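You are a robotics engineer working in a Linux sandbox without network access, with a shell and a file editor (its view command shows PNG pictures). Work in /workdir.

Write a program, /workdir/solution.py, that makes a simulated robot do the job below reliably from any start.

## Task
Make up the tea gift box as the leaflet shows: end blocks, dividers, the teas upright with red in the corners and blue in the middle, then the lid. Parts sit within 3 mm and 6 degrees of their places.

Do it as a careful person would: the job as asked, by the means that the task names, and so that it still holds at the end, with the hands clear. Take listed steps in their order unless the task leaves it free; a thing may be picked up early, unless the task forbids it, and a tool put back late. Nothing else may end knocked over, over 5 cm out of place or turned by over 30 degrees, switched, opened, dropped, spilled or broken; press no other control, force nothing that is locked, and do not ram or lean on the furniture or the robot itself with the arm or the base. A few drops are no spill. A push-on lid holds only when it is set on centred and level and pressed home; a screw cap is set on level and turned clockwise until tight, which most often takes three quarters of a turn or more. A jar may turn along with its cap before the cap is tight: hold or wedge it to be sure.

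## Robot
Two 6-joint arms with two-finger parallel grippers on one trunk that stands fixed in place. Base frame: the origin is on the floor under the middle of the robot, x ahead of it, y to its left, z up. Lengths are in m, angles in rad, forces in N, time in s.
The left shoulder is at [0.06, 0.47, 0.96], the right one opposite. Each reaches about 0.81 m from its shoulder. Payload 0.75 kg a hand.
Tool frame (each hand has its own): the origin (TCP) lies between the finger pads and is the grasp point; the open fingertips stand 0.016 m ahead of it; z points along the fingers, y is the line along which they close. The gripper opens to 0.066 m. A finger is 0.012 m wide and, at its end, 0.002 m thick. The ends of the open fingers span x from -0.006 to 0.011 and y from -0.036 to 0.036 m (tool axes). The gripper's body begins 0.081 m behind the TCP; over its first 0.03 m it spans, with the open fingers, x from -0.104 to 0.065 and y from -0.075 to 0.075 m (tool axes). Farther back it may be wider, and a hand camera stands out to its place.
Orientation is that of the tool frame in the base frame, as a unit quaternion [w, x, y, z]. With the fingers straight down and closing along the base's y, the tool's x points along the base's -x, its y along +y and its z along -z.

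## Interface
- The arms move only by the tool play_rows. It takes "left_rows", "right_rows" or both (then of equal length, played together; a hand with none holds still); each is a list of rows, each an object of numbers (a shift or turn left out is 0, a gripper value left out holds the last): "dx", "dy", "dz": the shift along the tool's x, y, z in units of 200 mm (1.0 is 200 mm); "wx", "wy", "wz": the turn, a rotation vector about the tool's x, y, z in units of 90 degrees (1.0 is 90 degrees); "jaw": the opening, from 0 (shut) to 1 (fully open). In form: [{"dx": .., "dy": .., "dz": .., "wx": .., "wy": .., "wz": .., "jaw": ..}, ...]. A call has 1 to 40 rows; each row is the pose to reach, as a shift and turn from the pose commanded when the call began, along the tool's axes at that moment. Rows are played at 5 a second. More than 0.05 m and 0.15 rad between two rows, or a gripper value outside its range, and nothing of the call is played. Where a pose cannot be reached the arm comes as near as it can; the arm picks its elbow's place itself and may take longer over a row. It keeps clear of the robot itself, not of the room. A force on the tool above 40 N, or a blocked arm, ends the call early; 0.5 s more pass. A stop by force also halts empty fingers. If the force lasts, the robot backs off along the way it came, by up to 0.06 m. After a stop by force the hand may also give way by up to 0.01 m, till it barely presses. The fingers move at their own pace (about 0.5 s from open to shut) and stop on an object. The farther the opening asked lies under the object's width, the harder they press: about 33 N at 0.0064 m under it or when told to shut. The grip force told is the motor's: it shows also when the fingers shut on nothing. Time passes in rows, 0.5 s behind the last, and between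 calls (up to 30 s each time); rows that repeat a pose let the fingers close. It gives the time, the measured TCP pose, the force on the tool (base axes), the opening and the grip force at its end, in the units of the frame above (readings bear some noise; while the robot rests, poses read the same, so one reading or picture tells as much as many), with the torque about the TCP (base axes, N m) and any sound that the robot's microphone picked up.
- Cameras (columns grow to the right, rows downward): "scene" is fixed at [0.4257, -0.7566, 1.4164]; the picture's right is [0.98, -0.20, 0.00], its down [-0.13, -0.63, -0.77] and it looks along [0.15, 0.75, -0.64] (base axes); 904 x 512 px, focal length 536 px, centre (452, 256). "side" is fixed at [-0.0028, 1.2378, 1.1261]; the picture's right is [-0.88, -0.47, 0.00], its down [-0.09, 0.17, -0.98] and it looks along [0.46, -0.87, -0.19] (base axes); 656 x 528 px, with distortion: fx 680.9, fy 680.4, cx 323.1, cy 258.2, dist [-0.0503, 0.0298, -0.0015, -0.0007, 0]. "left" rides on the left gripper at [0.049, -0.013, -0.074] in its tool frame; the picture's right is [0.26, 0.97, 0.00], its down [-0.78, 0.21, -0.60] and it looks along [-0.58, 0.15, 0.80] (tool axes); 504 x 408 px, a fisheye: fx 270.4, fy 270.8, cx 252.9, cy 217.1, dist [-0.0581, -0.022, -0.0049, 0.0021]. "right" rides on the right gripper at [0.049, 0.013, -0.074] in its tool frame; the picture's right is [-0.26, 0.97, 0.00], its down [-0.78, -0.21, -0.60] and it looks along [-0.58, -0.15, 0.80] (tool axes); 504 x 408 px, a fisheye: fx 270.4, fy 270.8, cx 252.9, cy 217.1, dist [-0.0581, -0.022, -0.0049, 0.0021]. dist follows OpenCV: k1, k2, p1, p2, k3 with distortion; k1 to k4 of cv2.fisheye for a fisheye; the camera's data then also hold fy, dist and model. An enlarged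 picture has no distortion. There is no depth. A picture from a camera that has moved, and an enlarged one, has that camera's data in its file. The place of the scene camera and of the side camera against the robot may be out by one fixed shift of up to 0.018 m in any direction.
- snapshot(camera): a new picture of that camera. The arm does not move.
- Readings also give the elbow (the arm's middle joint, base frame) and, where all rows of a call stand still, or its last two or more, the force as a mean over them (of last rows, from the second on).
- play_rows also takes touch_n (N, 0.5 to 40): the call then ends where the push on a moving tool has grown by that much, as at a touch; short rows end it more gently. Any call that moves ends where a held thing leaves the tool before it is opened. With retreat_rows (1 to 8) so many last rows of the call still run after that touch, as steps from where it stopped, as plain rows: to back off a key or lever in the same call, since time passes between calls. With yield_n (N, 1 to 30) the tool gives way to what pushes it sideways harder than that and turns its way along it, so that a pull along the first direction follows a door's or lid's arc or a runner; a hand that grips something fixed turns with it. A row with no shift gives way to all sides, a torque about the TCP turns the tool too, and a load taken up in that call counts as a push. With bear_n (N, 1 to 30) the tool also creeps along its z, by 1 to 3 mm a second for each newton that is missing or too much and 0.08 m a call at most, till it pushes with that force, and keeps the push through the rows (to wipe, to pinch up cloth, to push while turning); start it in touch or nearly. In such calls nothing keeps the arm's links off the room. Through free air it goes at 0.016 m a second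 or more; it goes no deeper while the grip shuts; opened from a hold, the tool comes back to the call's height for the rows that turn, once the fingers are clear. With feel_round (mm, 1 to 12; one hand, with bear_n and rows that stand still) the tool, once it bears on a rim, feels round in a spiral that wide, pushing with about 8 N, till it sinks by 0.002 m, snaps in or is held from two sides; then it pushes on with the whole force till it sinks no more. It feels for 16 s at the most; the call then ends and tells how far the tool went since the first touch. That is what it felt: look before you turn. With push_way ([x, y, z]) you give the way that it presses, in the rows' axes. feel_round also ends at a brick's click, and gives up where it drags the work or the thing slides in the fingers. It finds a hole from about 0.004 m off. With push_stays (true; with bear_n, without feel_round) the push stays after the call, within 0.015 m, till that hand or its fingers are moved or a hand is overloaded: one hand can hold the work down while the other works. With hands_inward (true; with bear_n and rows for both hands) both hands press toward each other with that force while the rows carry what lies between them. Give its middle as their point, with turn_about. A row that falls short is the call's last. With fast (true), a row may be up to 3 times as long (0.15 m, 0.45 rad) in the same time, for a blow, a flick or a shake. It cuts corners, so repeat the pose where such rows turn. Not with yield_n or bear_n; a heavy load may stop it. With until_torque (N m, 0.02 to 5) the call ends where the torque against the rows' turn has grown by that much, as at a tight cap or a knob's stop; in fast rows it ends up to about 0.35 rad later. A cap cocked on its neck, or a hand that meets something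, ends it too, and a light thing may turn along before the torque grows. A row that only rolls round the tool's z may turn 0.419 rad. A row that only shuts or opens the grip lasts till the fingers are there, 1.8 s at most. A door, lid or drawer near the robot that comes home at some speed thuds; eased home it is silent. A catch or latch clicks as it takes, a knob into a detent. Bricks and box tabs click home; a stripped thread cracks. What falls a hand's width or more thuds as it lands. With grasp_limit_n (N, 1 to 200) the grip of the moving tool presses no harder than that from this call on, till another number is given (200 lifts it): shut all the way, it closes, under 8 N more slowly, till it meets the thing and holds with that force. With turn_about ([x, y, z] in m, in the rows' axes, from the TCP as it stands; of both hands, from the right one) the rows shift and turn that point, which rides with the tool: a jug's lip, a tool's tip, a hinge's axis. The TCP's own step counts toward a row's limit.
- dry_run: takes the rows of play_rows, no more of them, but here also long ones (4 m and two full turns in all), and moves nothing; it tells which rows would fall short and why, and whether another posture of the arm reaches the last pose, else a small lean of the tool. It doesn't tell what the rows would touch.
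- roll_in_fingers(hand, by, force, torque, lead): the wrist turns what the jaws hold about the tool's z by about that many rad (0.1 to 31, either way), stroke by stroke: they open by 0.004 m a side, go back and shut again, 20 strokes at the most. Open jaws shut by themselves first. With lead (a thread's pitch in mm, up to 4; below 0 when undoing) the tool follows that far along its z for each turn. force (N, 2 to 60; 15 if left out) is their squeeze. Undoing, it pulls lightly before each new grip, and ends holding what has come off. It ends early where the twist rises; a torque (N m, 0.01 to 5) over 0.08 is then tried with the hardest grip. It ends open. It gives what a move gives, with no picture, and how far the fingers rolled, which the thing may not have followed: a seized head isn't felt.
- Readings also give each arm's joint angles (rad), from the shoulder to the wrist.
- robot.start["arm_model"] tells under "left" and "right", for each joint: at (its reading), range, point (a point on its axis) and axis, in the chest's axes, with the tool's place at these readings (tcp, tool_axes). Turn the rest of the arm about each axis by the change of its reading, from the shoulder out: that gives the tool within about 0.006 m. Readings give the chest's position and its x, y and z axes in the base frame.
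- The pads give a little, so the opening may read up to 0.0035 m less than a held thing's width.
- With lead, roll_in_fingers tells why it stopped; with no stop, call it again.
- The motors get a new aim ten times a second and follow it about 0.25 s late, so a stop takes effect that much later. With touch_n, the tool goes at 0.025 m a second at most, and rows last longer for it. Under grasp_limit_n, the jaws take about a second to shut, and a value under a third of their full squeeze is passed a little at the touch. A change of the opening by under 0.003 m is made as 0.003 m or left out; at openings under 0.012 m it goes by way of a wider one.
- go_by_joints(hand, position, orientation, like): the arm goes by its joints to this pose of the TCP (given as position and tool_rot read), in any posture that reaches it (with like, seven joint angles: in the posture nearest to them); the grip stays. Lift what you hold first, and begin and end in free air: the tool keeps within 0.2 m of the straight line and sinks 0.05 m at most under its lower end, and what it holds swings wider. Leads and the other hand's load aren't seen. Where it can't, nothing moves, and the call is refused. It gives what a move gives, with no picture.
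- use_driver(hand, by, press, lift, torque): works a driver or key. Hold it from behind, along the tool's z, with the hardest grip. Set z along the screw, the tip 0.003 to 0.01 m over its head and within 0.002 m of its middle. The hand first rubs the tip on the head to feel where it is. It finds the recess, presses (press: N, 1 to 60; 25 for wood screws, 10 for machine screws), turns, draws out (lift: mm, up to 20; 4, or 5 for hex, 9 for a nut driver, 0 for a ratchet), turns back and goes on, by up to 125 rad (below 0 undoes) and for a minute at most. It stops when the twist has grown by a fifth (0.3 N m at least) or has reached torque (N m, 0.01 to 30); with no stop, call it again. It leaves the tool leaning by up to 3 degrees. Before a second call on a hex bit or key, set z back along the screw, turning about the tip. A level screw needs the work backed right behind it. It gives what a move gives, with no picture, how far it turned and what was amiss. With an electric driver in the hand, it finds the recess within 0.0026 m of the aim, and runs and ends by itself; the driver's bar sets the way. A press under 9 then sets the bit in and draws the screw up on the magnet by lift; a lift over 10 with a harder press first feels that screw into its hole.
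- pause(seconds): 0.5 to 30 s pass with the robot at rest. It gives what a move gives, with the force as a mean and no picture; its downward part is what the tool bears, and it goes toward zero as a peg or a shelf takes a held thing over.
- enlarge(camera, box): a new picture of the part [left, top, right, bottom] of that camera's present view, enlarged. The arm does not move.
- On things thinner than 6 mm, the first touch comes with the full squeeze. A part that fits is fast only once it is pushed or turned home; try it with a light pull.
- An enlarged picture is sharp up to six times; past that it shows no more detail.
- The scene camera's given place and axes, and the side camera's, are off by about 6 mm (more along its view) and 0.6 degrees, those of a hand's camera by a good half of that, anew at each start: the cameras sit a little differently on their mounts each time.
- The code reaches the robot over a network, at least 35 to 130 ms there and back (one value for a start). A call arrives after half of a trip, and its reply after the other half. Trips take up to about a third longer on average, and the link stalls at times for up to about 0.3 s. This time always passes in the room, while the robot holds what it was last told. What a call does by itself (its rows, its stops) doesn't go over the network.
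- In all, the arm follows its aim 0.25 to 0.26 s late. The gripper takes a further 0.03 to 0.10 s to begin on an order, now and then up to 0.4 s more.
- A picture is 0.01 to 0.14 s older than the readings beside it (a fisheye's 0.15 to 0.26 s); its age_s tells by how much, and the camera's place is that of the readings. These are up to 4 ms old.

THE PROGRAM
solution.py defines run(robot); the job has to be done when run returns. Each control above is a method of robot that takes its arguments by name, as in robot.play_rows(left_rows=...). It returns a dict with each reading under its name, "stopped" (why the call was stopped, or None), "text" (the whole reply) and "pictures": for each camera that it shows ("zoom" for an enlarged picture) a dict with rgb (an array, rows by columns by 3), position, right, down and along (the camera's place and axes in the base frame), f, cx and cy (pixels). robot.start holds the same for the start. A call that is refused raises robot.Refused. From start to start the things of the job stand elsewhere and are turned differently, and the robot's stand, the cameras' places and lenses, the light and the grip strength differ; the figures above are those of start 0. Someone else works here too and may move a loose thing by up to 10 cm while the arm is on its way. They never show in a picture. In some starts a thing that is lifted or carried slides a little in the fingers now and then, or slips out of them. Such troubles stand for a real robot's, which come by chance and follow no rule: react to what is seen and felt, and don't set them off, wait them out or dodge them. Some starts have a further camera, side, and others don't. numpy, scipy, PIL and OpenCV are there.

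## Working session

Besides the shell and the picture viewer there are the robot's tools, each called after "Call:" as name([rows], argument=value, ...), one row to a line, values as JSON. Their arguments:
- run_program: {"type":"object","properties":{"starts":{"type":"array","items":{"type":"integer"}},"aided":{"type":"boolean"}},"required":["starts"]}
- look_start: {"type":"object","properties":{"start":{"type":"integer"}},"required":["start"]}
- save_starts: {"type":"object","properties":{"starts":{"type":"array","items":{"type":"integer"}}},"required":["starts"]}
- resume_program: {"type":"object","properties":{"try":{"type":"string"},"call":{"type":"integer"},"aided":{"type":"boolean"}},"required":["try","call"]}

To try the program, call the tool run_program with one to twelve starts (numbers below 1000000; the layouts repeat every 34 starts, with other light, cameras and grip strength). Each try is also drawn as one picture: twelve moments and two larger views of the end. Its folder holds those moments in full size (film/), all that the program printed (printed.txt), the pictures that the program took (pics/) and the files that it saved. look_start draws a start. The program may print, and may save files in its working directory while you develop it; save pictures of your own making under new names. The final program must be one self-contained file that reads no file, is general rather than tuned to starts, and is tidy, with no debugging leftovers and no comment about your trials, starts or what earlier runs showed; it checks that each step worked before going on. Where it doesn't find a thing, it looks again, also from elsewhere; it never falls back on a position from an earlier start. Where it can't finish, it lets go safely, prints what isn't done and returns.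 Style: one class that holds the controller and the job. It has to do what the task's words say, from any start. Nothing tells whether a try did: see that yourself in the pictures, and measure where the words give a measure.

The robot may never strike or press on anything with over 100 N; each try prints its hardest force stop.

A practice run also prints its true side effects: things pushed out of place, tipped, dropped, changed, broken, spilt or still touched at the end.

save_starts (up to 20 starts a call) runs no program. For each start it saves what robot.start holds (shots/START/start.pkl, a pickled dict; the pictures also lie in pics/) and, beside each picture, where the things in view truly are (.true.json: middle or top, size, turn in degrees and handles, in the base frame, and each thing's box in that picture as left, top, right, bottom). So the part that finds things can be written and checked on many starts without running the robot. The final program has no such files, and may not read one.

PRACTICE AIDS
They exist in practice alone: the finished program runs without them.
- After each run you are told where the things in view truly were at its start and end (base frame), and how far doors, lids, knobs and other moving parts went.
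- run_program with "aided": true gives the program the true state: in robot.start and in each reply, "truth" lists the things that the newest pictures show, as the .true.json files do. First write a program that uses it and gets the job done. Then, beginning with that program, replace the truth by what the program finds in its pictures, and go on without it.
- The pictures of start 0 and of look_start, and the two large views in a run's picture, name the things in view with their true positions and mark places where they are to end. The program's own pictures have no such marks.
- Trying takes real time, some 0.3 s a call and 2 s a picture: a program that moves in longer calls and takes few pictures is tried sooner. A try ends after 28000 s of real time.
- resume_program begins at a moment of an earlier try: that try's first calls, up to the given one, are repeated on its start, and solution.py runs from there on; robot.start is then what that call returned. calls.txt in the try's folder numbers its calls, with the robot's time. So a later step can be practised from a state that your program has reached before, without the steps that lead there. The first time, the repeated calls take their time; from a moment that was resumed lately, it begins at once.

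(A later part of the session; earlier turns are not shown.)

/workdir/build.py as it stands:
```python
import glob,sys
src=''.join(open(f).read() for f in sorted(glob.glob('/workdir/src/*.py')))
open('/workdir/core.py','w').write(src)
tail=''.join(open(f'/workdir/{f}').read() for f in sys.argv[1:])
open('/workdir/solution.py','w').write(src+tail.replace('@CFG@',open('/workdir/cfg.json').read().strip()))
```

```bash
cd /workdir; cat src/60_handle.py
```

```text
    # ------------------------------------------------------------ handling the parts

    def set_jaws(self, arm, opening, **options):
        if not self.send(arm, [arm.command], opening, **options):
            self.anchor(arm)

    def hover(self, arm, tool, opening=None, extra=0.0):
        """Clears the other arm away and travels to a pose straight over this one."""
        self.make_room(arm)
        points = self.outer_points(arm) if opening is None else hand_points(opening)
        self.travel(arm, lifted(tool, self.clear_height() + extra - apply(tool, points)[:, 2].min()), opening)

    def need(self, arm, thing, *others):
        """Looks at a thing that has to be in view; the box may also show by what stands in it."""
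        for _ in range(2):
            seen = self.look(arm, thing, *others)
            if thing in seen or len({id(other) for other in seen if other.parent is thing}) > 2:
                return
        thing.lost |= thing.parent is None and self.setbacks > 0
        raise Setback(f'the {thing.kind} is not seen where it should be')

    @staticmethod
    def grips(arm, width):
        """Whether the shut fingers have something of this width between them."""
        return max(width - 5 * MM, 0.7 * MM) < arm.opening < 1.1 * width + 3 * MM

    def close_on(self, arm, thing, grasp, opening, width, force):
        """Brings the fingers round a thing by sight and shuts them."""
        def sighted(*others):
            expected, form = self.where(thing), thing.form
            self.need(arm, thing, *others)
            distance, angle = gap(expected, self.where(thing))
            if distance > 25 * MM or angle > 15 * DEG or thing.form is not form:
                raise Setback(f'the {thing.kind} has moved')
            return self.where(thing) @ grasp

        self.hover(arm, self.where(thing) @ grasp, opening)
        self.glide(arm, lifted(sighted(*[thing.parent] * bool(thing.parent)), 21 * MM), learn=0.7)
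        goal, tips = sighted(), PINCH[None, :3, 3]
        axes = rot_z(math.atan2(goal[1, 1], goal[0, 1]))
        if opening - width > 10 * MM:
            self.home_in(arm, lifted(goal, 20 * MM), tips, axes, np.array([3, 4, 6]) * MM)
            self.home_in(arm, goal, tips, axes, np.array([1.3, 2.5, 2.0]) * MM)
        else:
            self.home_in(arm, lifted(goal, 10 * MM), tips, axes, np.array([0.7, 1.0, 2.0]) * MM)
            self.play(arm, self.path_for(arm, goal), learn=0)
            if ((self.where(arm.hand) - goal) @ PINCH)[2, 3] > 2.8 * MM:
                raise Setback(f'the fingers find no room beside the {thing.kind}')
        self.set_jaws(arm, 0.0, grasp_limit_n=force)
        if not self.grips(arm, width):
            self.set_jaws(arm, opening)
            raise Setback(f'the fingers did not shut on the {thing.kind}')

    def take_hold(self, move, grip):
        """Grips a part. In a leaning grasp it may stay upright or turn square to the fingers."""
        arm, thing = move.arm, move.thing
        move.width = np.ptp(corners_of(thing.form) @ move.held[:3, 1]) if thing.form.upright else grip.width
        self.close_on(arm, thing, move.grasp, grip.opening, move.width, grip.force)
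        off = untwist(inv(PINCH) @ inv(self.where(arm.hand)) @ self.where(thing) @ move.grasp @ PINCH)
        kept = (1, 0, 1, 0, 1, len(thing.form.drums) > 0)
        sigmas = (1.5, 0.25, 0.25, 0.6, 0.5, 0.35) if grip.width < 5 * MM else (1.2, 1.2, 1.1, 1.2, 1.2, 0.7)
        square, upright = (PINCH @ twist(off * kept) @ inv(tool @ PINCH) for tool in (move.held, move.grasp))
        doubt = untwist(inv(square) @ upright) / 2
        self.put(thing, arm.hand, square @ twist(doubt), sigmas)
        self.cov[thing.at, thing.at] += np.outer(doubt, doubt)
        self.move, move.tries = move, 0

    def lay_on_bench(self, thing, T, doubt):
        if thing.form.upright and T[2, 0] > 0.7:
            thing.form, T = thing.form.upright, T @ thing.form.tipped
            thing.sides_known = thing.form is not SHAPES['block']
        self.put(thing, None, flat(T[0, 3], T[1, 3], yaw_of(T)), (doubt, doubt, 0, 0, 0, doubt))

    def set_down(self, arm, thing, target):
        self.hover(arm, target @ inv(thing.pose))
        self.look(arm, thing, extra=3)
        self.glide(arm, lifted(target, 12 * MM) @ inv(thing.pose), learn=0.7)
        self.look(arm, thing)
        self.glide(arm, lifted(target, -0.5 * MM) @ inv(thing.pose), step=6 * MM, learn=0)
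        self.set_jaws(arm, grip_of(thing).opening)
        self.lay_on_bench(thing, self.where(thing), 4)
        self.move = None
        self.lift(arm, 25 * MM)
        self.need(arm, thing)

    def handy_spot(self, arm, thing, grasp):
        """The free spot at which the arm holds a part best in this grasp."""
        spots = self.free_spots(thing)
        costs = self.hold_costs((spots @ grasp)[None])[self.arms.index(arm), 0]
        return spots[np.argmin(costs + self.crowding(spots @ grasp, grip_of(thing).opening, [thing]))]

    def set_aside(self):
        arm, thing = self.move.arm, self.move.thing
        self.set_down(arm, thing, self.handy_spot(arm, thing, inv(thing.pose)))

    def true_up(self, arm, thing):
        """Presses a divider that has pivoted in the fingers onto the bench, which turns it back."""
        grasp = pose(self.move.held[:3, :3], (inv(thing.pose) @ PINCH)[:3, 3]) @ inv(PINCH)
        tool = self.handy_spot(arm, thing, grasp) @ grasp
        self.hover(arm, tool)
        self.glide(arm, lifted(tool, -1 * MM), step=4 * MM, learn=0)
        self.put(thing, arm.hand, inv(grasp), (2, 0.25, 1.5, 0.6, 1.5, 0.35))
        self.rise(arm)
        self.need(arm, thing)

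    def drag(self, site):
        """Pinches a wall of the box and draws it over the bench."""
        sweeps = self.sweeps([site])
        costs = self.drag_costs(sweeps)[0] + self.brush_costs(sweeps[0])
        side, pinch = np.unravel_index(costs.argmin(), costs.shape)
        arm, box = self.arms[side], self.box
        if costs.min() >= UNREACHABLE:
            raise Setback('the box is out of reach')
        self.close_on(arm, box, WALL_PINCHES[pinch], WALL_OPENING, 3 * MM, 14)
        start, held = box.pose, inv(box.pose) @ self.where(arm.hand)
        distance, angle = gap(start, site)
        count = int(max(distance / (14 * MM), angle / 0.08)) + 4
        eased = (1 - np.cos(np.linspace(0, math.pi, count + 1)[1:])) / 2
        try:
            tools = np.array([between(start, site, t) @ held for t in eased])
            self.play(arm, self.path_for(arm, *lifted(tools, 1 * MM)), learn=0)
        finally:
            self.lay_on_bench(box, self.where(arm.hand) @ inv(held), 6)
            self.set_jaws(arm, WALL_OPENING)
        self.rise(arm)
        self.need(arm, box)

    def seat_of(self, kind, target):
        """Where the parts that are in the box leave room for the next one, in the box's frame."""
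        if kind in DIVIDERS:
            a, b = (apply(thing.pose, (0, 0, 18 * MM))[:2] for thing in self.guides(kind))
            return flat(*(a + b) / 2, wrap(math.atan2(a[1] - b[1], a[0] - b[0]), math.pi / 2)) @ target
        if kind in TEAS:
            middle = np.abs(target[:2, 3]) < PITCH / 2
            return shift(*np.where(middle, self.drift, self.drift / 2 + 0.7 * MM * np.sign(target[:2, 3]))) @ target
        return target

    def guides(self, kind):
        return {'long': self.filled[:2], 'cross': self.filled[2:4]}.get(kind, [])

    def over(self, thing, seat, height):
        """The tool pose at which a held part is over a seat in the box, with its foot at this height."""
        return self.where(self.box) @ lifted(seat, height - seat[2, 3]) @ inv(thing.pose)

    def in_box(self, thing):
        return inv(self.where(self.box)) @ self.where(thing)

    def watch(self, arm, thing):
        """Looks at a held part, and at the box and the parts that guide it."""
        self.need(arm, thing, self.box, *self.guides(thing.kind))

    def has_reached(self, thing, seat, height, margin):
        """Whether no corner of a held part's foot is more than a margin over where it was to go."""
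        feet = corners_of(thing.form)[::2]
        wanted = apply(lifted(seat, height - seat[2, 3]), feet)
        return (apply(self.in_box(thing), feet) - wanted)[:, 2].max() < margin

    def pass_gate(self, arm, thing, gate, mouth):
        """Lines a held part up by sight just over a gap and feels its way in; False if it is held up.

        A tea keeps away from the block beside it, whose foot kicks the dividers along if its top is pushed.
        """
        aside = self.box.pose[:2, 0] * -0.04 * mouth(gate)[0, 3] * (thing.kind in TEAS)
        self.glide(arm, shift(*aside / 2) @ self.over(thing, mouth(gate), gate.level + (8 if gate.sway else 12) * MM))
        self.watch(arm, thing)
        goal, feet = self.over(thing, mouth(gate), gate.level + 3.5 * MM), corners_of(thing.form)[::2]
        self.home_in(arm, goal, apply(thing.pose, feet), (goal @ thing.pose)[:3, :3], gate.play, aside)
        t = np.linspace(0, 1, 41)[1:] if gate.sway else np.ones(1)
        heights = gate.level + np.interp(t, (0, 1), (2.5 * MM, -PROBE_DEPTH))
        path = self.path_for(arm, *(self.over(thing, mouth(gate), height) for height in heights))
        path[:, 5] += gate.sway * np.sin(8 * math.pi * t)
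        self.play(arm, path, learn=0)
        for other in (thing, *self.guides(thing.kind)):
            self.loosen(other, 0.5)
        self.loosen(self.box, 0.25)
        self.watch(arm, thing)
        return self.has_reached(thing, mouth(gate), gate.level - PROBE_DEPTH, 3.0 * MM)

    def pass_gates(self, arm, thing, target):
        """Takes a held part through its gates, trying round about; gives the seat that it found, or None.

        A divider's end that is held up pivots in the fingers, so the other end leads next.
        """
        def mouth(gate):
            return shift(*nudge) @ self.seat_of(thing.kind, target) @ gate.offsets[end]

        gates, outward = GATES[thing.kind], np.where(target[:2, 3] < -MM, -1, 1)
        level, misses = 0, [0] * len(gates)
        while level < len(gates):
            if sum(misses) == len(PROBES):
                return None
            gate = gates[level]
            nudge = PROBES[misses[level]] * gate.search * outward * (0.7, 1.0, 1.4)[self.move.tries % 3]
            if level == 0:
                nudge[0] -= 0.04 * target[0, 3] * (thing.kind in TEAS)
                end = int(inv(thing.pose)[0, 2] - self.move.held[0, 2] > 0.11)
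            if self.pass_gate(arm, thing, gate, mouth):
                level += 1
                continue
            misses[level] += 1
            if level and not self.has_reached(thing, mouth(gates[0]), gates[0].level - PROBE_DEPTH, 2.5 * MM):
                level = 0
        return shift(*nudge / 2) @ self.seat_of(thing.kind, target)

    def sink(self, arm, thing, seat, height):
        """Lowers a part that has found its way in, once more where it is nearly there; False if it is held up.

        A divider that is nearly there will drop the rest of the way.
        """
        start = self.in_box(thing)[2, 3]
        for level in np.linspace(start, height, int(abs(start - height) / (19 * MM)) + 2)[1:]:
            for nearly in (9 * MM, 9 * MM * (thing.kind in DIVIDERS)):
                self.glide(arm, self.over(thing, seat, level), step=4 * MM, learn=0)
                for other in (thing, *self.guides(thing.kind)):
                    self.loosen(other, 0.2)
                self.watch(arm, thing)
                if self.has_reached(thing, seat, max(level, seat[2, 3]), 5 * MM):
                    break
                if not self.has_reached(thing, seat, max(level, seat[2, 3]), nearly):
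                    return False
        return True

    def trim(self, arm, thing, target, height):
        """Shifts a part that is in its place to the very middle of its play; a divider takes the others along."""
        for content in np.array([0.8, 0.8, 0.9, 1.0, 1.2, 1.5, 1.9]) * MM:
            off = np.linalg.norm((self.in_box(thing) - target)[:2, 3])
            if off < content:
                return
            self.play(arm, self.path_for(arm, self.over(thing, target, height)), learn=0.6)
            self.loosen(thing, 0.5 if off > 3.5 * MM else 0.2)
            self.loosen(self.box, 0.1)
            self.watch(arm, thing)

    def shove_box(self, target, x, y):
        """Takes the box to have been pushed along by a held part, along the axes of that part's place."""
        self.lay_on_bench(self.box, self.box.pose @ target @ shift(x, y) @ inv(target), 2.5)

    def fit_block(self, arm, thing, target):
        """Turns a block that is between the box's sides square to them, and pushes it up to the end wall."""
        self.glide(arm, self.over(thing, self.in_box(thing), 27 * MM), learn=0)
        self.glide(arm, self.over(thing, target @ BLOCK_ENTRY, 25 * MM), learn=0)
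        self.watch(arm, thing)
        self.glide(arm, self.over(thing, target @ shift(7 * MM), FLOOR + 6 * MM), step=8 * MM, learn=0.3)
        self.watch(arm, thing)
        self.glide(arm, self.over(thing, target @ shift(-6 * MM), FLOOR + 5 * MM), step=3 * MM, learn=0)
        self.shove_box(target, min((inv(target) @ self.in_box(thing))[0, 3], 0), 0)
        self.watch(arm, thing)
        return self.has_reached(thing, target, FLOOR, 10 * MM)

    def fit_lid(self, arm, lid, target):
        """Hooks one corner of the lid over the box's, draws the box along by it and lets the rest down."""
        def held(out, height, tip):
            seat = target @ pose(rot(np.array([-1.2, 1, 0]) * tip * DEG), np.array([out, out, 0]) * MM)
            return self.over(lid, seat, height * MM)

        self.glide(arm, held(0, 79, 2.5))
        self.watch(arm, lid)
        stages = np.array([(0, 70, 2.5), (0.5, 55, 2.5), (2.5, 42.5, 2.5), (-4, 42, 2.5), (-6, 33, 0)])
        goal, feet = held(*stages[0]), apply(lid.pose, corners_of(lid.form)[::2])
        self.home_in(arm, goal, feet, (goal @ lid.pose)[:3, :3], np.array([1.0, 1.0, 2]) * MM)
        way = [held(*stage) for a, b in zip(stages, stages[1:]) for stage in np.linspace(a, b, 9)[1:]]
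        self.play(arm, self.path_for(arm, *way), learn=0)
        self.loosen(lid, 0.3)
        self.shove_box(target, -5 * MM, -5 * MM)
        self.watch(arm, lid)
        return self.has_reached(lid, target, 33 * MM, 8 * MM) and self.sink(arm, lid, target, target[2, 3] - 4 * MM)

    def work_in(self, arm, thing, target):
        """Takes a held part through its gates and down to its place; False if it is held up on the way."""
        kind, rest, slant = thing.kind, target[2, 3], np.eye(4)
        if kind == 'block':
            slant = min(BLOCK_SLANTS, key=lambda slant: self.strain(arm, self.over(thing, target @ slant, 0.06)))
        self.hover(arm, self.over(thing, target @ slant, 0.0))
        if kind == 'lid':
            return self.fit_lid(arm, thing, target)
        self.need(arm, self.box, thing)
        seat = self.pass_gates(arm, thing, target @ slant)
        if seat is None:
            return False
        if kind == 'block':
            return self.fit_block(arm, thing, target)
        if kind in TEAS:
            seat = target
            rest += min(self.drop_height(self.over(thing, seat, rest)[None], thing)[0], 28 * MM)
        if not self.sink(arm, thing, seat, rest + 1 * MM):
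            return False
        if kind != 'long':
            self.trim(arm, thing, target, rest + 1 * MM)
        return True

    def insert(self, arm, thing, index, target):
        """Puts a held part in its place in the box and lets it go."""
        if not self.work_in(arm, thing, target):
            raise Setback(f'the {thing.kind} does not go in')
        self.let_go(index, target, GRIPS[thing.kind].width + (7 if thing.kind in TEAS else 13) * MM)
        self.confirm(arm, index)

    def let_go(self, index, target, opening):
        arm, thing = self.move.arm, self.move.thing
        self.set_jaws(arm, opening)
        self.move = None
        self.count_in(thing, index, target)
        self.lift(arm, 25 * MM)

    def count_in(self, thing, index, near):
        """Takes a part to lie in a place, turned about as at another pose in the box."""
        self.filled[index], thing.form, thing.lost = thing, SHAPES[thing.kind], False
        self.put(thing, self.box, turned_like(PLACES[index][1], near, thing.form.repeats), SEATED)

    def misfit(self, index):
        """How far aside a part is from its place, how high over it, and by what angle it is turned."""
        thing = self.filled[index]
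        place = turned_like(PLACES[index][1], thing.pose, thing.form.repeats)
        angle = lean_of(thing.pose) if len(thing.form.drums) else gap(place, thing.pose)[1]
        return np.linalg.norm((thing.pose - place)[:2, 3]), (thing.pose - place)[2, 3], angle

    def confirm(self, arm, index):
        """Looks whether a part lies in its place; one that does not counts as spare again."""
        thing = self.filled[index]
        for tries in range(3):
            seen = thing in self.view_box(arm, 0.5 * tries)
            aside, high, angle = self.misfit(index)
            if seen and (tries == 2 or aside < 4.5 * MM and high < 5 * MM):
                break
            self.loosen(self.box, 1.5)
            for other, part in enumerate(self.filled):
                if part:
                    self.count_in(part, other, part.pose)
            if tries:
                self.put(thing, self.box, lifted(thing.pose, 5 * MM), (4, 4, 9, 4, 4, 4))
        if not seen or high > 5 * MM or angle > 6 * DEG:
            self.filled[index], thing.lost = None, not seen
            raise Setback(f'the {thing.kind} does not lie in its place')

    def snug(self, index):
        """Pinches a block and the wall behind it together."""
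        block, grip = self.filled[index], GRIPS['block']
        grasps = PLACES[index][1] @ shift(-2 * MM, 0, -20 * MM) @ grip.tools[grip.plain]
        tools = self.box.pose @ grasps
        costs = self.hold_costs(tools[None])[:, 0] + self.crowding(tools, 38 * MM, [block]) + grip.cost[grip.plain]
        costs[[arm not in self.free_arms() for arm in self.arms]] = UNREACHABLE
        side, best = np.unravel_index(costs.argmin(), costs.shape)
        if costs[side, best] < UNREACHABLE:
            arm = self.arms[side]
            self.close_on(arm, self.box, grasps[best], 38 * MM, 18.5 * MM, 10)
            self.set_jaws(arm, 34 * MM)
            self.put(block, self.box, PLACES[index][1], (0.7, 1.2, 0.4, 0.4, 0.4, 0.5))
            self.loosen(self.box, 1.0)
            self.view_box(arm)

    def centre(self, index):
        """Lifts a part that is in its place a little, by its very top, and sets it in the middle of its play."""
        thing = self.filled[index]
        grip = TOP_GRIPS[thing.kind]
        tools = self.tools_at(thing.form, self.where(thing), grip.tools)
        room = self.clearance(carry_points(lifted(tools, -2.5 * MM), hand_points(grip.opening)), [thing])
        costs = self.hold_costs(tools, grip.weight) + grip.cost + 2 * (np.maximum(2 * MM - room, 0) / MM) ** 2
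        if costs.min() >= UNREACHABLE:
            return
        side, turn, best = np.unravel_index(costs.argmin(), costs.shape)
        self.turn_frame(thing, symmetries(thing.form)[turn])
        arm, target = self.arms[side], turned_like(PLACES[index][1], thing.pose, thing.form.repeats)
        self.take_hold(Bag(arm=arm, thing=thing, grasp=grip.tools[best], held=grip.held[best]), grip)
        try:
            self.lift(arm, 5 * MM)
            self.watch(arm, thing)
            self.trim(arm, thing, target, FLOOR + 3 * MM)
        finally:
            self.let_go(index, target, grip.opening)

    def view_box(self, arm, turn=0.0):
        """Looks into the box from above."""
        tools = np.array([self.aim_at(arm, self.box.pose[:2, 3], 0.13, roll) for roll in (0, 0.8, -0.8, 1.6, -1.6)])
        turns = np.abs(self.joints_for(arm, tools)[:, 5] - arm.q[5] - turn)
        self.travel(arm, tools[np.argmin(self.strain(arm, tools) + turns)], JAW_SPAN)
        return self.look(arm, self.box, *[thing for thing in self.filled if thing], extra=0)

    def rehearse(self, arm, tool):
        """Looks at the box from where the hand will be with the lid, which shows the arm's error just there."""
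        parts = [thing for thing in self.filled if thing]
        self.hover(arm, self.where(self.box) @ tool, GRIPS['lid'].opening, 70 * MM)
        self.need(arm, self.box, *parts)
        self.glide(arm, lifted(self.where(self.box) @ tool, 30 * MM))
        self.loosen(self.box, 0.5)
        self.look(arm, self.box, *parts)

    def carry_out(self, move):
        if move.cost >= UNREACHABLE:
            raise Setback(f'no way is found to move the {move.thing.kind}')
        self.turn_frame(move.thing, move.turn)
        if move.thing.kind == 'lid' and move.place is not None:
            self.rehearse(move.arm, move.target @ move.grasp)
        self.take_hold(move, grip_of(move.thing))
        self.rise(move.arm)
        self.need(move.arm, move.thing)
        self.deliver()

    def deliver(self):
        """Takes the held part where it is to go. One that keeps failing is set aside, to be taken anew."""
        move, arm, thing = self.move, self.move.arm, self.move.thing
        move.tries += 1
        if thing.kind in DIVIDERS and gap(inv(thing.pose), move.held)[1] > 11 * DEG:
            self.true_up(arm, thing)
        if move.tries > 2 and thing.kind not in DIVIDERS:
            self.set_aside()
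        elif move.place is None:
            self.set_down(arm, thing, move.target)
        else:
            self.insert(arm, thing, move.place, move.target)
```

```bash
cd /workdir; cat src/70_job.py src/80_run.py; cat tail.py; cat tail_dev.py
```

```text
    # ------------------------------------------------------------ the job

    def open_places(self):
        """The places of the present phase that are still to be filled."""
        empty = [index for index, thing in enumerate(self.filled) if thing is None]
        phase = next(phase for phase in PHASES if PLACES[empty[0]][0] in phase)
        return [index for index in empty if PLACES[index][0] in phase]

    def move_box(self, places):
        """Drags the box to where the arms reach these places well, clearing its way first."""
        for effort in (0.5, 1.5, 3):
            site = self.choose_site(places, effort * EXTRA_MOVE)
            if site is None:
                return
            sweep = self.sweeps([site])
            for thing, blocked in zip(*self.in_the_way(sweep)):
                if blocked[0]:
                    self.carry_out(self.staging(thing, sweep=sweep[0]))
            self.drag(site)

    def nearest_arm(self, thing):
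        return min(self.free_arms(), key=lambda arm: -arm.side * self.where(thing)[1, 3])

    def seek_in_box(self, thing):
        """Looks whether a part that is not found on the bench has dropped into a place of its kind."""
        places = [index for index in self.open_places() if PLACES[index][0] == thing.kind]
        if self.box.lost or self.bench is None or not places:
            raise Setback(f'a {thing.kind} is not found')
        was, arm = self.in_box(thing), self.nearest_arm(self.box)
        index = min(places, key=lambda index: gap(was, PLACES[index][1])[0])
        self.count_in(thing, index, was)
        self.make_room(arm)
        self.confirm(arm, index)

    def take_stock(self):
        """Finds whatever is not known, and learns which way round the blocks and the rack stand."""
        for thing in self.things:
            if thing.lost and self.bench is not None:
                self.survey(self.nearest_arm(thing), [self.where(thing)[:2, 3]])
        for turn in range(3):
            for arm in self.arms:
                if arm.gains is None or any(thing.lost for thing in self.things):
                    aside = self.rng.uniform(-0.06, 0.06, 2) * (turn + self.setbacks > 0)
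                    self.survey(arm, SURVEYS[arm.name] + aside)
        for thing in self.things:
            if thing.lost:
                self.seek_in_box(thing)
            if thing.parent is None and not thing.sides_known:
                self.inspect(thing)
        if self.bench is None:
            corners = np.vstack([apply(thing.pose, corners_of(thing.form)) for thing in self.on_bench()])
            self.bench = np.array([corners.min(0), corners.max(0)])[:, :2]
            self.split_rack()
            for radius in (0.35, 0.25):
                self.follow(self.eye, self.overview(self.box.pose[:3, 3], radius), [self.box], 8, self.things)

    def look_over(self):
        """Measures the parts from two sides before the lid hides them, and centres one that is near the limit."""
        arm = self.nearest_arm(self.box)
        self.make_room(arm)
        for thing in self.of_kind(*TEAS):
            self.loosen(thing, 0.3)
        for turn in (3, -3):
            self.view_box(arm, turn)
        worst, index = max((self.misfit(index)[0] + MARGINS[kind], index) for index, (kind, _) in enumerate(PLACES)
                           if kind in MARGINS and self.centred.count(index) < 2)
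        self.ready = worst < LIMIT or len(self.centred) > 4
        if not self.ready:
            self.centred.append(index)
            self.centre(index)

    def step(self):
        """Fills one more place, or brings a part nearer to it."""
        self.take_stock()
        places = self.open_places()
        for index, block in enumerate(self.filled[:2]):
            if block and places[0] in (2, 3):
                if apply(inv(PLACES[index][1]) @ block.pose, [(0, -0.068, 0), (0, 0.068, 0)])[:, 0].max() > 1.5 * MM:
                    self.snug(index)
        if self.move:
            return self.deliver()
        for thing in self.on_bench():
            if thing.form.upright:
                move = self.staging(thing)
                return self.carry_out(move if move.cost < UNREACHABLE else self.clearing(thing))
        if all(self.filled[:-1]) and not self.ready and self.setbacks < 3:
            return self.look_over()
        if not any(thing.kind in TEAS for thing in self.filled if thing):
            if all(self.filled[:6]):
                middles = np.array([thing.pose[:2, 3] for thing in self.filled[2:6]])
                self.drift = np.clip([middles[2:, 0].mean(), middles[:2, 1].mean()], -MM, MM)
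            self.move_box(places)
        self.carry_out(self.next_move(places))

    def recover(self):
        """After a setback, a part that has left the fingers counts as lost."""
        if self.move:
            arm, thing = self.move.arm, self.move.thing
            self.settle()
            self.settle()
            if not self.grips(arm, self.move.width):
                self.lay_on_bench(thing, self.where(thing), 30)
                thing.lost, self.move = True, None
                self.set_jaws(arm, JAW_SPAN)

    def do_job(self):
        for arm in self.arms:
            self.anchor(arm)
        done = 0
        for _ in range(120):
            if all(self.filled) or self.setbacks > 8:
                break
            try:
                self.step()
            except self.troubles as trouble:
                print('Setback:', trouble)
                self.setbacks += 1
                self.recover()
            if sum(map(bool, self.filled)) > done:
                done, self.setbacks = sum(map(bool, self.filled)), 0
        self.wind_up()

    def wind_up(self):
        """Sets down what is still held, takes the hands away and tells how the job stands."""
        for tries in range(4):
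            try:
                if self.move and tries < 2:
                    self.set_aside()
                elif self.move:
                    self.set_jaws(self.move.arm, grip_of(self.move.thing).opening)
                    self.recover()
                for arm in self.arms:
                    self.park(arm)
                break
            except self.troubles:
                self.recover()
        amiss = [kind for index, (kind, _) in enumerate(PLACES)
                 if not self.filled[index] or kind not in DIVIDERS and self.misfit(index)[0] > LIMIT]
        print('Not done, not in its place: ' + ', '.join(amiss) if amiss else 'The gift box is made up.')


def run(robot):
    TeaBoxJob(robot).do_job()


# ================================================================ DEV
import pickle, time, os, traceback, copy
cv2.setNumThreads(1)
np.set_printoptions(precision=2, suppress=True, linewidth=200)
U6 = np.array([MM] * 3 + [DEG] * 3)


class Spy:
    def __init__(s, robot):
        s.robot, s.start, s.Refused, s.log, s.n, s.tag = robot, robot.start, robot.Refused, [], 0, ''

    def __getattr__(s, name):
        def call(**k):
            s.n += 1
            r = getattr(s.robot, name)(**k)
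            s.last = r
            e = {a: b for a, b in r.items() if a != 'pictures'}
            e.update(name=name, n=s.n, tag=s.tag, args={a: b for a, b in k.items() if not a.endswith('_rows')})
            s.log.append(e)
            if r.get('stopped'):
                print(f'#{s.n} t=0 STOPPED', r['stopped'], file=open('log.txt', 'a'))
            return r
        return call


def state_of(job):
    return {k: v for k, v in vars(job).items() if k not in ('robot', 'reply', 'troubles')} | {
        'reply': {a: b for a, b in job.reply.items() if a != 'pictures'}}


def dump(job, name, **more):
    os.makedirs('st', exist_ok=True)
    if 'picture' in more:
        more['picture'] = dict(more['picture'], rgb=None, jpg=cv2.imencode('.jpg', more['picture']['rgb'], [cv2.IMWRITE_JPEG_QUALITY, 97, cv2.IMWRITE_JPEG_SAMPLING_FACTOR, cv2.IMWRITE_JPEG_SAMPLING_FACTOR_444])[1])
    pickle.dump(dict(state=state_of(job), n=job.robot.n, **more), open(f'st/{name}.pkl', 'wb'))


CFG = @CFG@


class Dev(TeaBoxJob):
    def say(s, *a):
        print(f"#{s.robot.n} t={s.reply['time']:.0f}", *a, file=open('log.txt', 'a'))

    def photograph(s, arm):
        p = super().photograph(arm)
        s.truth = s.robot.log[-1].get('truth')
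        dump(s, f'look{s.robot.n:04d}', picture=p, arm=arm.name)
        return p

    def overview(s, point, radius):
        v = super().overview(point, radius)
        dump(s, f'look{s.robot.n:04d}', picture=s.robot.last['pictures']['zoom'], arm='scene')
        s.robot.notes = ['E:']
        return v

    def check(s, arm, view, thing):
        s.fits = []
        r = super().check(arm, view, thing)
        f = s.fits[-1] if s.fits else None
        if f or r is not None:
          s.robot.notes.append(f"{thing.kind[:3]}{ {True: '', False: '!NO', None: '?'}[r]}" + (f"({f.support:.2f},{f.cover:.1f},{f.share:.0f}){'*' * (len(s.fits) - 1)}" if f else ''))
        s.fits = []
        return r

    def fit_thing(s, *a, **k):
        f = super().fit_thing(*a, **k)
        getattr(s, 'fits', []).append(f)
        return f

    def follow(s, arm, *a, **k):
        if s.robot.notes:
            s.say('   eye', ' '.join(s.robot.notes), s.held_text(arm))
        s.robot.notes = []
        r = super().follow(arm, *a, **k)
        s.say('   look', arm.name[0], ' '.join(s.robot.notes), s.held_text(arm))
        s.robot.notes = []
        return r

    def held_text(s, arm):
        for t in s.things:
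            if t.parent is arm.hand:
                seat = getattr(s, 'seat', None)
                base = s.where(s.box) @ s.seat_of(t.kind, seat) if seat is not None else np.eye(4)
                return f'| in hand {untwist(inv(s.grasp @ PINCH) @ inv(t.pose) @ PINCH) / U6}' + (f' seat {untwist(inv(base) @ s.where(t)) / U6}' if seat is not None else '')
        return ''

    def play(s, arm, path, learn=0.35, opening=None):
        free = learn
        q0, lag = arm.q.copy(), arm.lag.copy()
        try:
            super().play(arm, path, learn, opening)
        finally:
            s.robot.moves.append(dict(n=s.robot.n, arm=arm.name, q0=q0, path=path, q=arm.q.copy(), cmd=arm_joints(arm.command), lag=lag, free=free))
            off = arm_pose(arm.q)[0] @ PINCH
            off = (off[:3, 3] - (arm_pose(path[-1])[0] @ PINCH)[:3, 3]) / MM
            s.say('   move', arm.name[0], len(path), f'L{learn}', 'miss', off, 'F', s.reply[arm.name + '_ft_force'], s.reply.get('sound') or '')

    def set_jaws(s, arm, opening, **k):
        super().set_jaws(arm, opening, **k)
        s.say('   jaws', arm.name[0], f'{opening * 1e3:.0f} -> {arm.opening * 1e3:.1f}', s.reply[arm.name + '_grip_force'])

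    def carry_out(s, m):
        if m.cost < 1e3:
            s.say('MOVE', m.thing.kind, m.arm.name, 'place', m.place if not m.thing.form.upright else 'UP' if m.target[2, 0] > .7 else 'TURN', f'cost {m.cost:.1f} tilt {math.acos(-m.grasp[2, 2]) / DEG:.0f}', s.where(m.thing)[:2, 3])
            s.grasp, s.seat = m.grasp, m.target if m.place is not None else None
        super().carry_out(m)

    def deliver(s):
        m = s.move
        if m.tries: s.say('NOTE again', m.tries)
        done = sum(map(bool, s.filled))
        if done in CFG.get('topple', []) and m.place is not None and done not in s.robot.toppled:
            s.robot.toppled.append(done)
            s.topple(m)
        super().deliver()
        s.say('DONE', m.thing.kind, untwist(inv(m.target) @ m.thing.pose) / U6 if m.place is not None else m.thing.pose[:2, 3])

    def topple(s, m):
        arm, thing = m.arm, m.thing
        spots = s.free_spots(thing)
        tools = np.concatenate([spots @ pose(rot_y(a * DEG)) @ inv(thing.pose) for a in np.array((1, -1)) * (30 if thing.kind == 'block' else 62)])
        pts = s.outer_points(arm)
        tools[:, 2, 3] += 10 * MM - carry_points(tools, pts)[..., 2].min(1)
        cost = s.hold_costs(tools[None], 0.3)[s.arms.index(arm), 0] + 60 * (s.clearance(carry_points(tools, pts), [thing]) < 8 * MM)
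        cost += 60 * (carry_points(tools, pts)[..., 0].min(1) < 0.24) + 60 * (np.linalg.norm(tools[:, :2, 3] - (0.06, 0.47 * arm.side), axis=1) > 0.6)
        tool = tools[np.argmin(cost + s.rng.uniform(0, 12, len(cost)))]
        s.say('NOTE topple', thing.kind, tool[:3, 3], cost.min())
        s.hover(arm, tool)
        s.glide(arm, tool)
        s.set_jaws(arm, JAW_SPAN)
        raise Setback('toppled on purpose')

    def recover(s):
        import sys
        s.say('SETBACK', sys.exc_info()[1])
        if isinstance(sys.exc_info()[1], ValueError):
            traceback.print_exc(limit=-2, file=sys.stdout)
        super().recover()

    def survey(s, arm, aims):
        s.say('SURVEY' if s.bench is None else 'NOTE survey', arm.name, len(aims), [t.kind for t in s.things if t.lost] if s.bench is not None else '')
        super().survey(arm, aims)

    def view_box(s, arm, *a):
        r = super().view_box(arm, *a)
        s.say('VIEW', ' | '.join(f'{t.kind[:3]} {np.round(untwist(inv(turned_like(PLACES[i][1], t.pose, t.form.repeats)) @ t.pose) / U6, 1)}' for i, t in enumerate(s.filled) if t))
        if s.truth:
            tr = s.truth['things'] if isinstance(s.truth, dict) else s.truth
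            box = [t for t in tr if t['name'] == 'tea gift box']
            if box:
                B = flat(*box[0]['centre'][:2], box[0]['yaw'] * DEG, .74)
                B = turned_like(B, s.box.pose, 2)
                out = []
                for t in tr:
                    p = apply(inv(B), t['centre']) / MM
                    if np.abs(p[:2]).max() < 90 and t is not box[0]:
                        out.append(f"{t['name'][:6]} {np.round(p, 1)} y{wrap(t['yaw'] - yaw_of(B) / DEG, 90):.0f} t{t['tilt']}")
                s.say('TRUE', ' | '.join(out))
        return r

    def true_up(s, *a):
        s.say('NOTE true up')
        super().true_up(*a)

    def pass_gate(s, arm, thing, gate, *a):
        n = s.robot.n
        r = super().pass_gate(arm, thing, gate, *a)
        s.say('GATE', thing.kind, f'{gate.level * 1e3:.0f}', 'ok' if r else 'BLOCKED', f'calls {s.robot.n - n}')
        return r

    def sink(s, arm, thing, seat, height):
        r = super().sink(arm, thing, seat, height)
        s.say('SINK', thing.kind, f'{height * 1e3:.0f}', 'ok' if r else 'BLOCKED')
        return r

    def trim(s, arm, thing, target, height):
        n, a = s.robot.n, (s.in_box(thing) - target)[:2, 3] / MM
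        super().trim(arm, thing, target, height)
        s.say('TRIM', thing.kind, s.robot.n - n, a, (s.in_box(thing) - target)[:3, 3] / MM)

    def fit_lid(s, *a):
        r = super().fit_lid(*a)
        s.say('GATE lid', 'ok' if r else 'BLOCKED')
        return r

    def look_over(s):
        if not CFG.get('force'):
            return super().look_over()
        arm = s.nearest_arm(s.box)
        s.make_room(arm)
        s.setbacks = 0
        for thing in s.of_kind(*TEAS):
            s.loosen(thing, 0.3)
        for turn in (3, -3):
            s.view_box(arm, turn)
        s.centre(CFG['force'].pop(0))

    def centre(s, index):
        t = s.filled[index]
        s.say('NOTE centre', t.kind, index, (t.pose - PLACES[index][1])[:2, 3] / MM)
        s.seat = None
        super().centre(index)

    def take_hold(s, m, grip):
        s.grasp = m.grasp
        if grip is TOP_GRIPS.get(m.thing.kind):
            T = m.thing.pose @ m.grasp
            s.say('NOTE top grip', m.arm.name, f'tilt {math.acos(-m.grasp[2, 2]) / DEG:.0f} closing', T[:2, 1])
        super().take_hold(m, grip)

    def snug(s, index):
        s.say('SNUG', index)
        super().snug(index)

    def drag(s, site):
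        s.say('DRAG', s.box.pose[:2, 3], yaw_of(s.box.pose) / DEG, '->', site[:2, 3], yaw_of(site) / DEG)
        super().drag(site)
        s.say('DRAGGED', untwist(inv(site) @ s.box.pose) / U6)

    def side_evidence(s, arm, view, thing):
        e = super().side_evidence(arm, view, thing)
        s.say('SIDE', thing.kind, thing.pose[:2, 3], f'{yaw_of(thing.pose) / DEG:.0f} evidence {e:.1f}')
        return e

    def step(s):
        dump(s, f'step{s.robot.n:04d}')
        s.say('STEP', sum(t is not None for t in s.filled))
        super().step()


def run(robot):
    spy = Spy(robot)
    spy.moves, spy.notes, spy.toppled = [], [], []
    if CFG.get('resume'):
        d = pickle.load(open('/workdir/runs/' + CFG['resume'], 'rb'))
        job = Dev.__new__(Dev)
        vars(job).update(d['state'])
        job.robot, spy.n = spy, d['n']
        vars(job).setdefault('centred', []); vars(job).setdefault('ready', False)
        job.robot.start, job.troubles = robot.snapshot(camera='scene'), (Setback, robot.Refused)
        for t in job.things:
            t.form = FULL_RACK if t.kind=='rack' and len(t.form.solids)>1 else SHAPES[t.kind] if not getattr(t.form,'upright',None) else ON_END if t.form.high[2]>0.1 else LYING[t.kind]
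    else:
        job = Dev(spy)
    try:
        job.do_job()
    except Exception:
        traceback.print_exc(file=__import__('sys').stdout)
    finally:
        dump(job, 'end')
        pickle.dump(dict(log=spy.log, moves=spy.moves), open('log.pkl', 'wb'))
```

```bash
cd /workdir; python build.py; python t_unused.py; wc -l solution.py; tail -5 solution.py; python -c "import solution"
```

```text
meth __init__
func run
long []
2164 solution.py
        print('Not done, not in its place: ' + ', '.join(amiss) if amiss else 'The gift box is made up.')


def run(robot):
    TeaBoxJob(robot).do_job()
```

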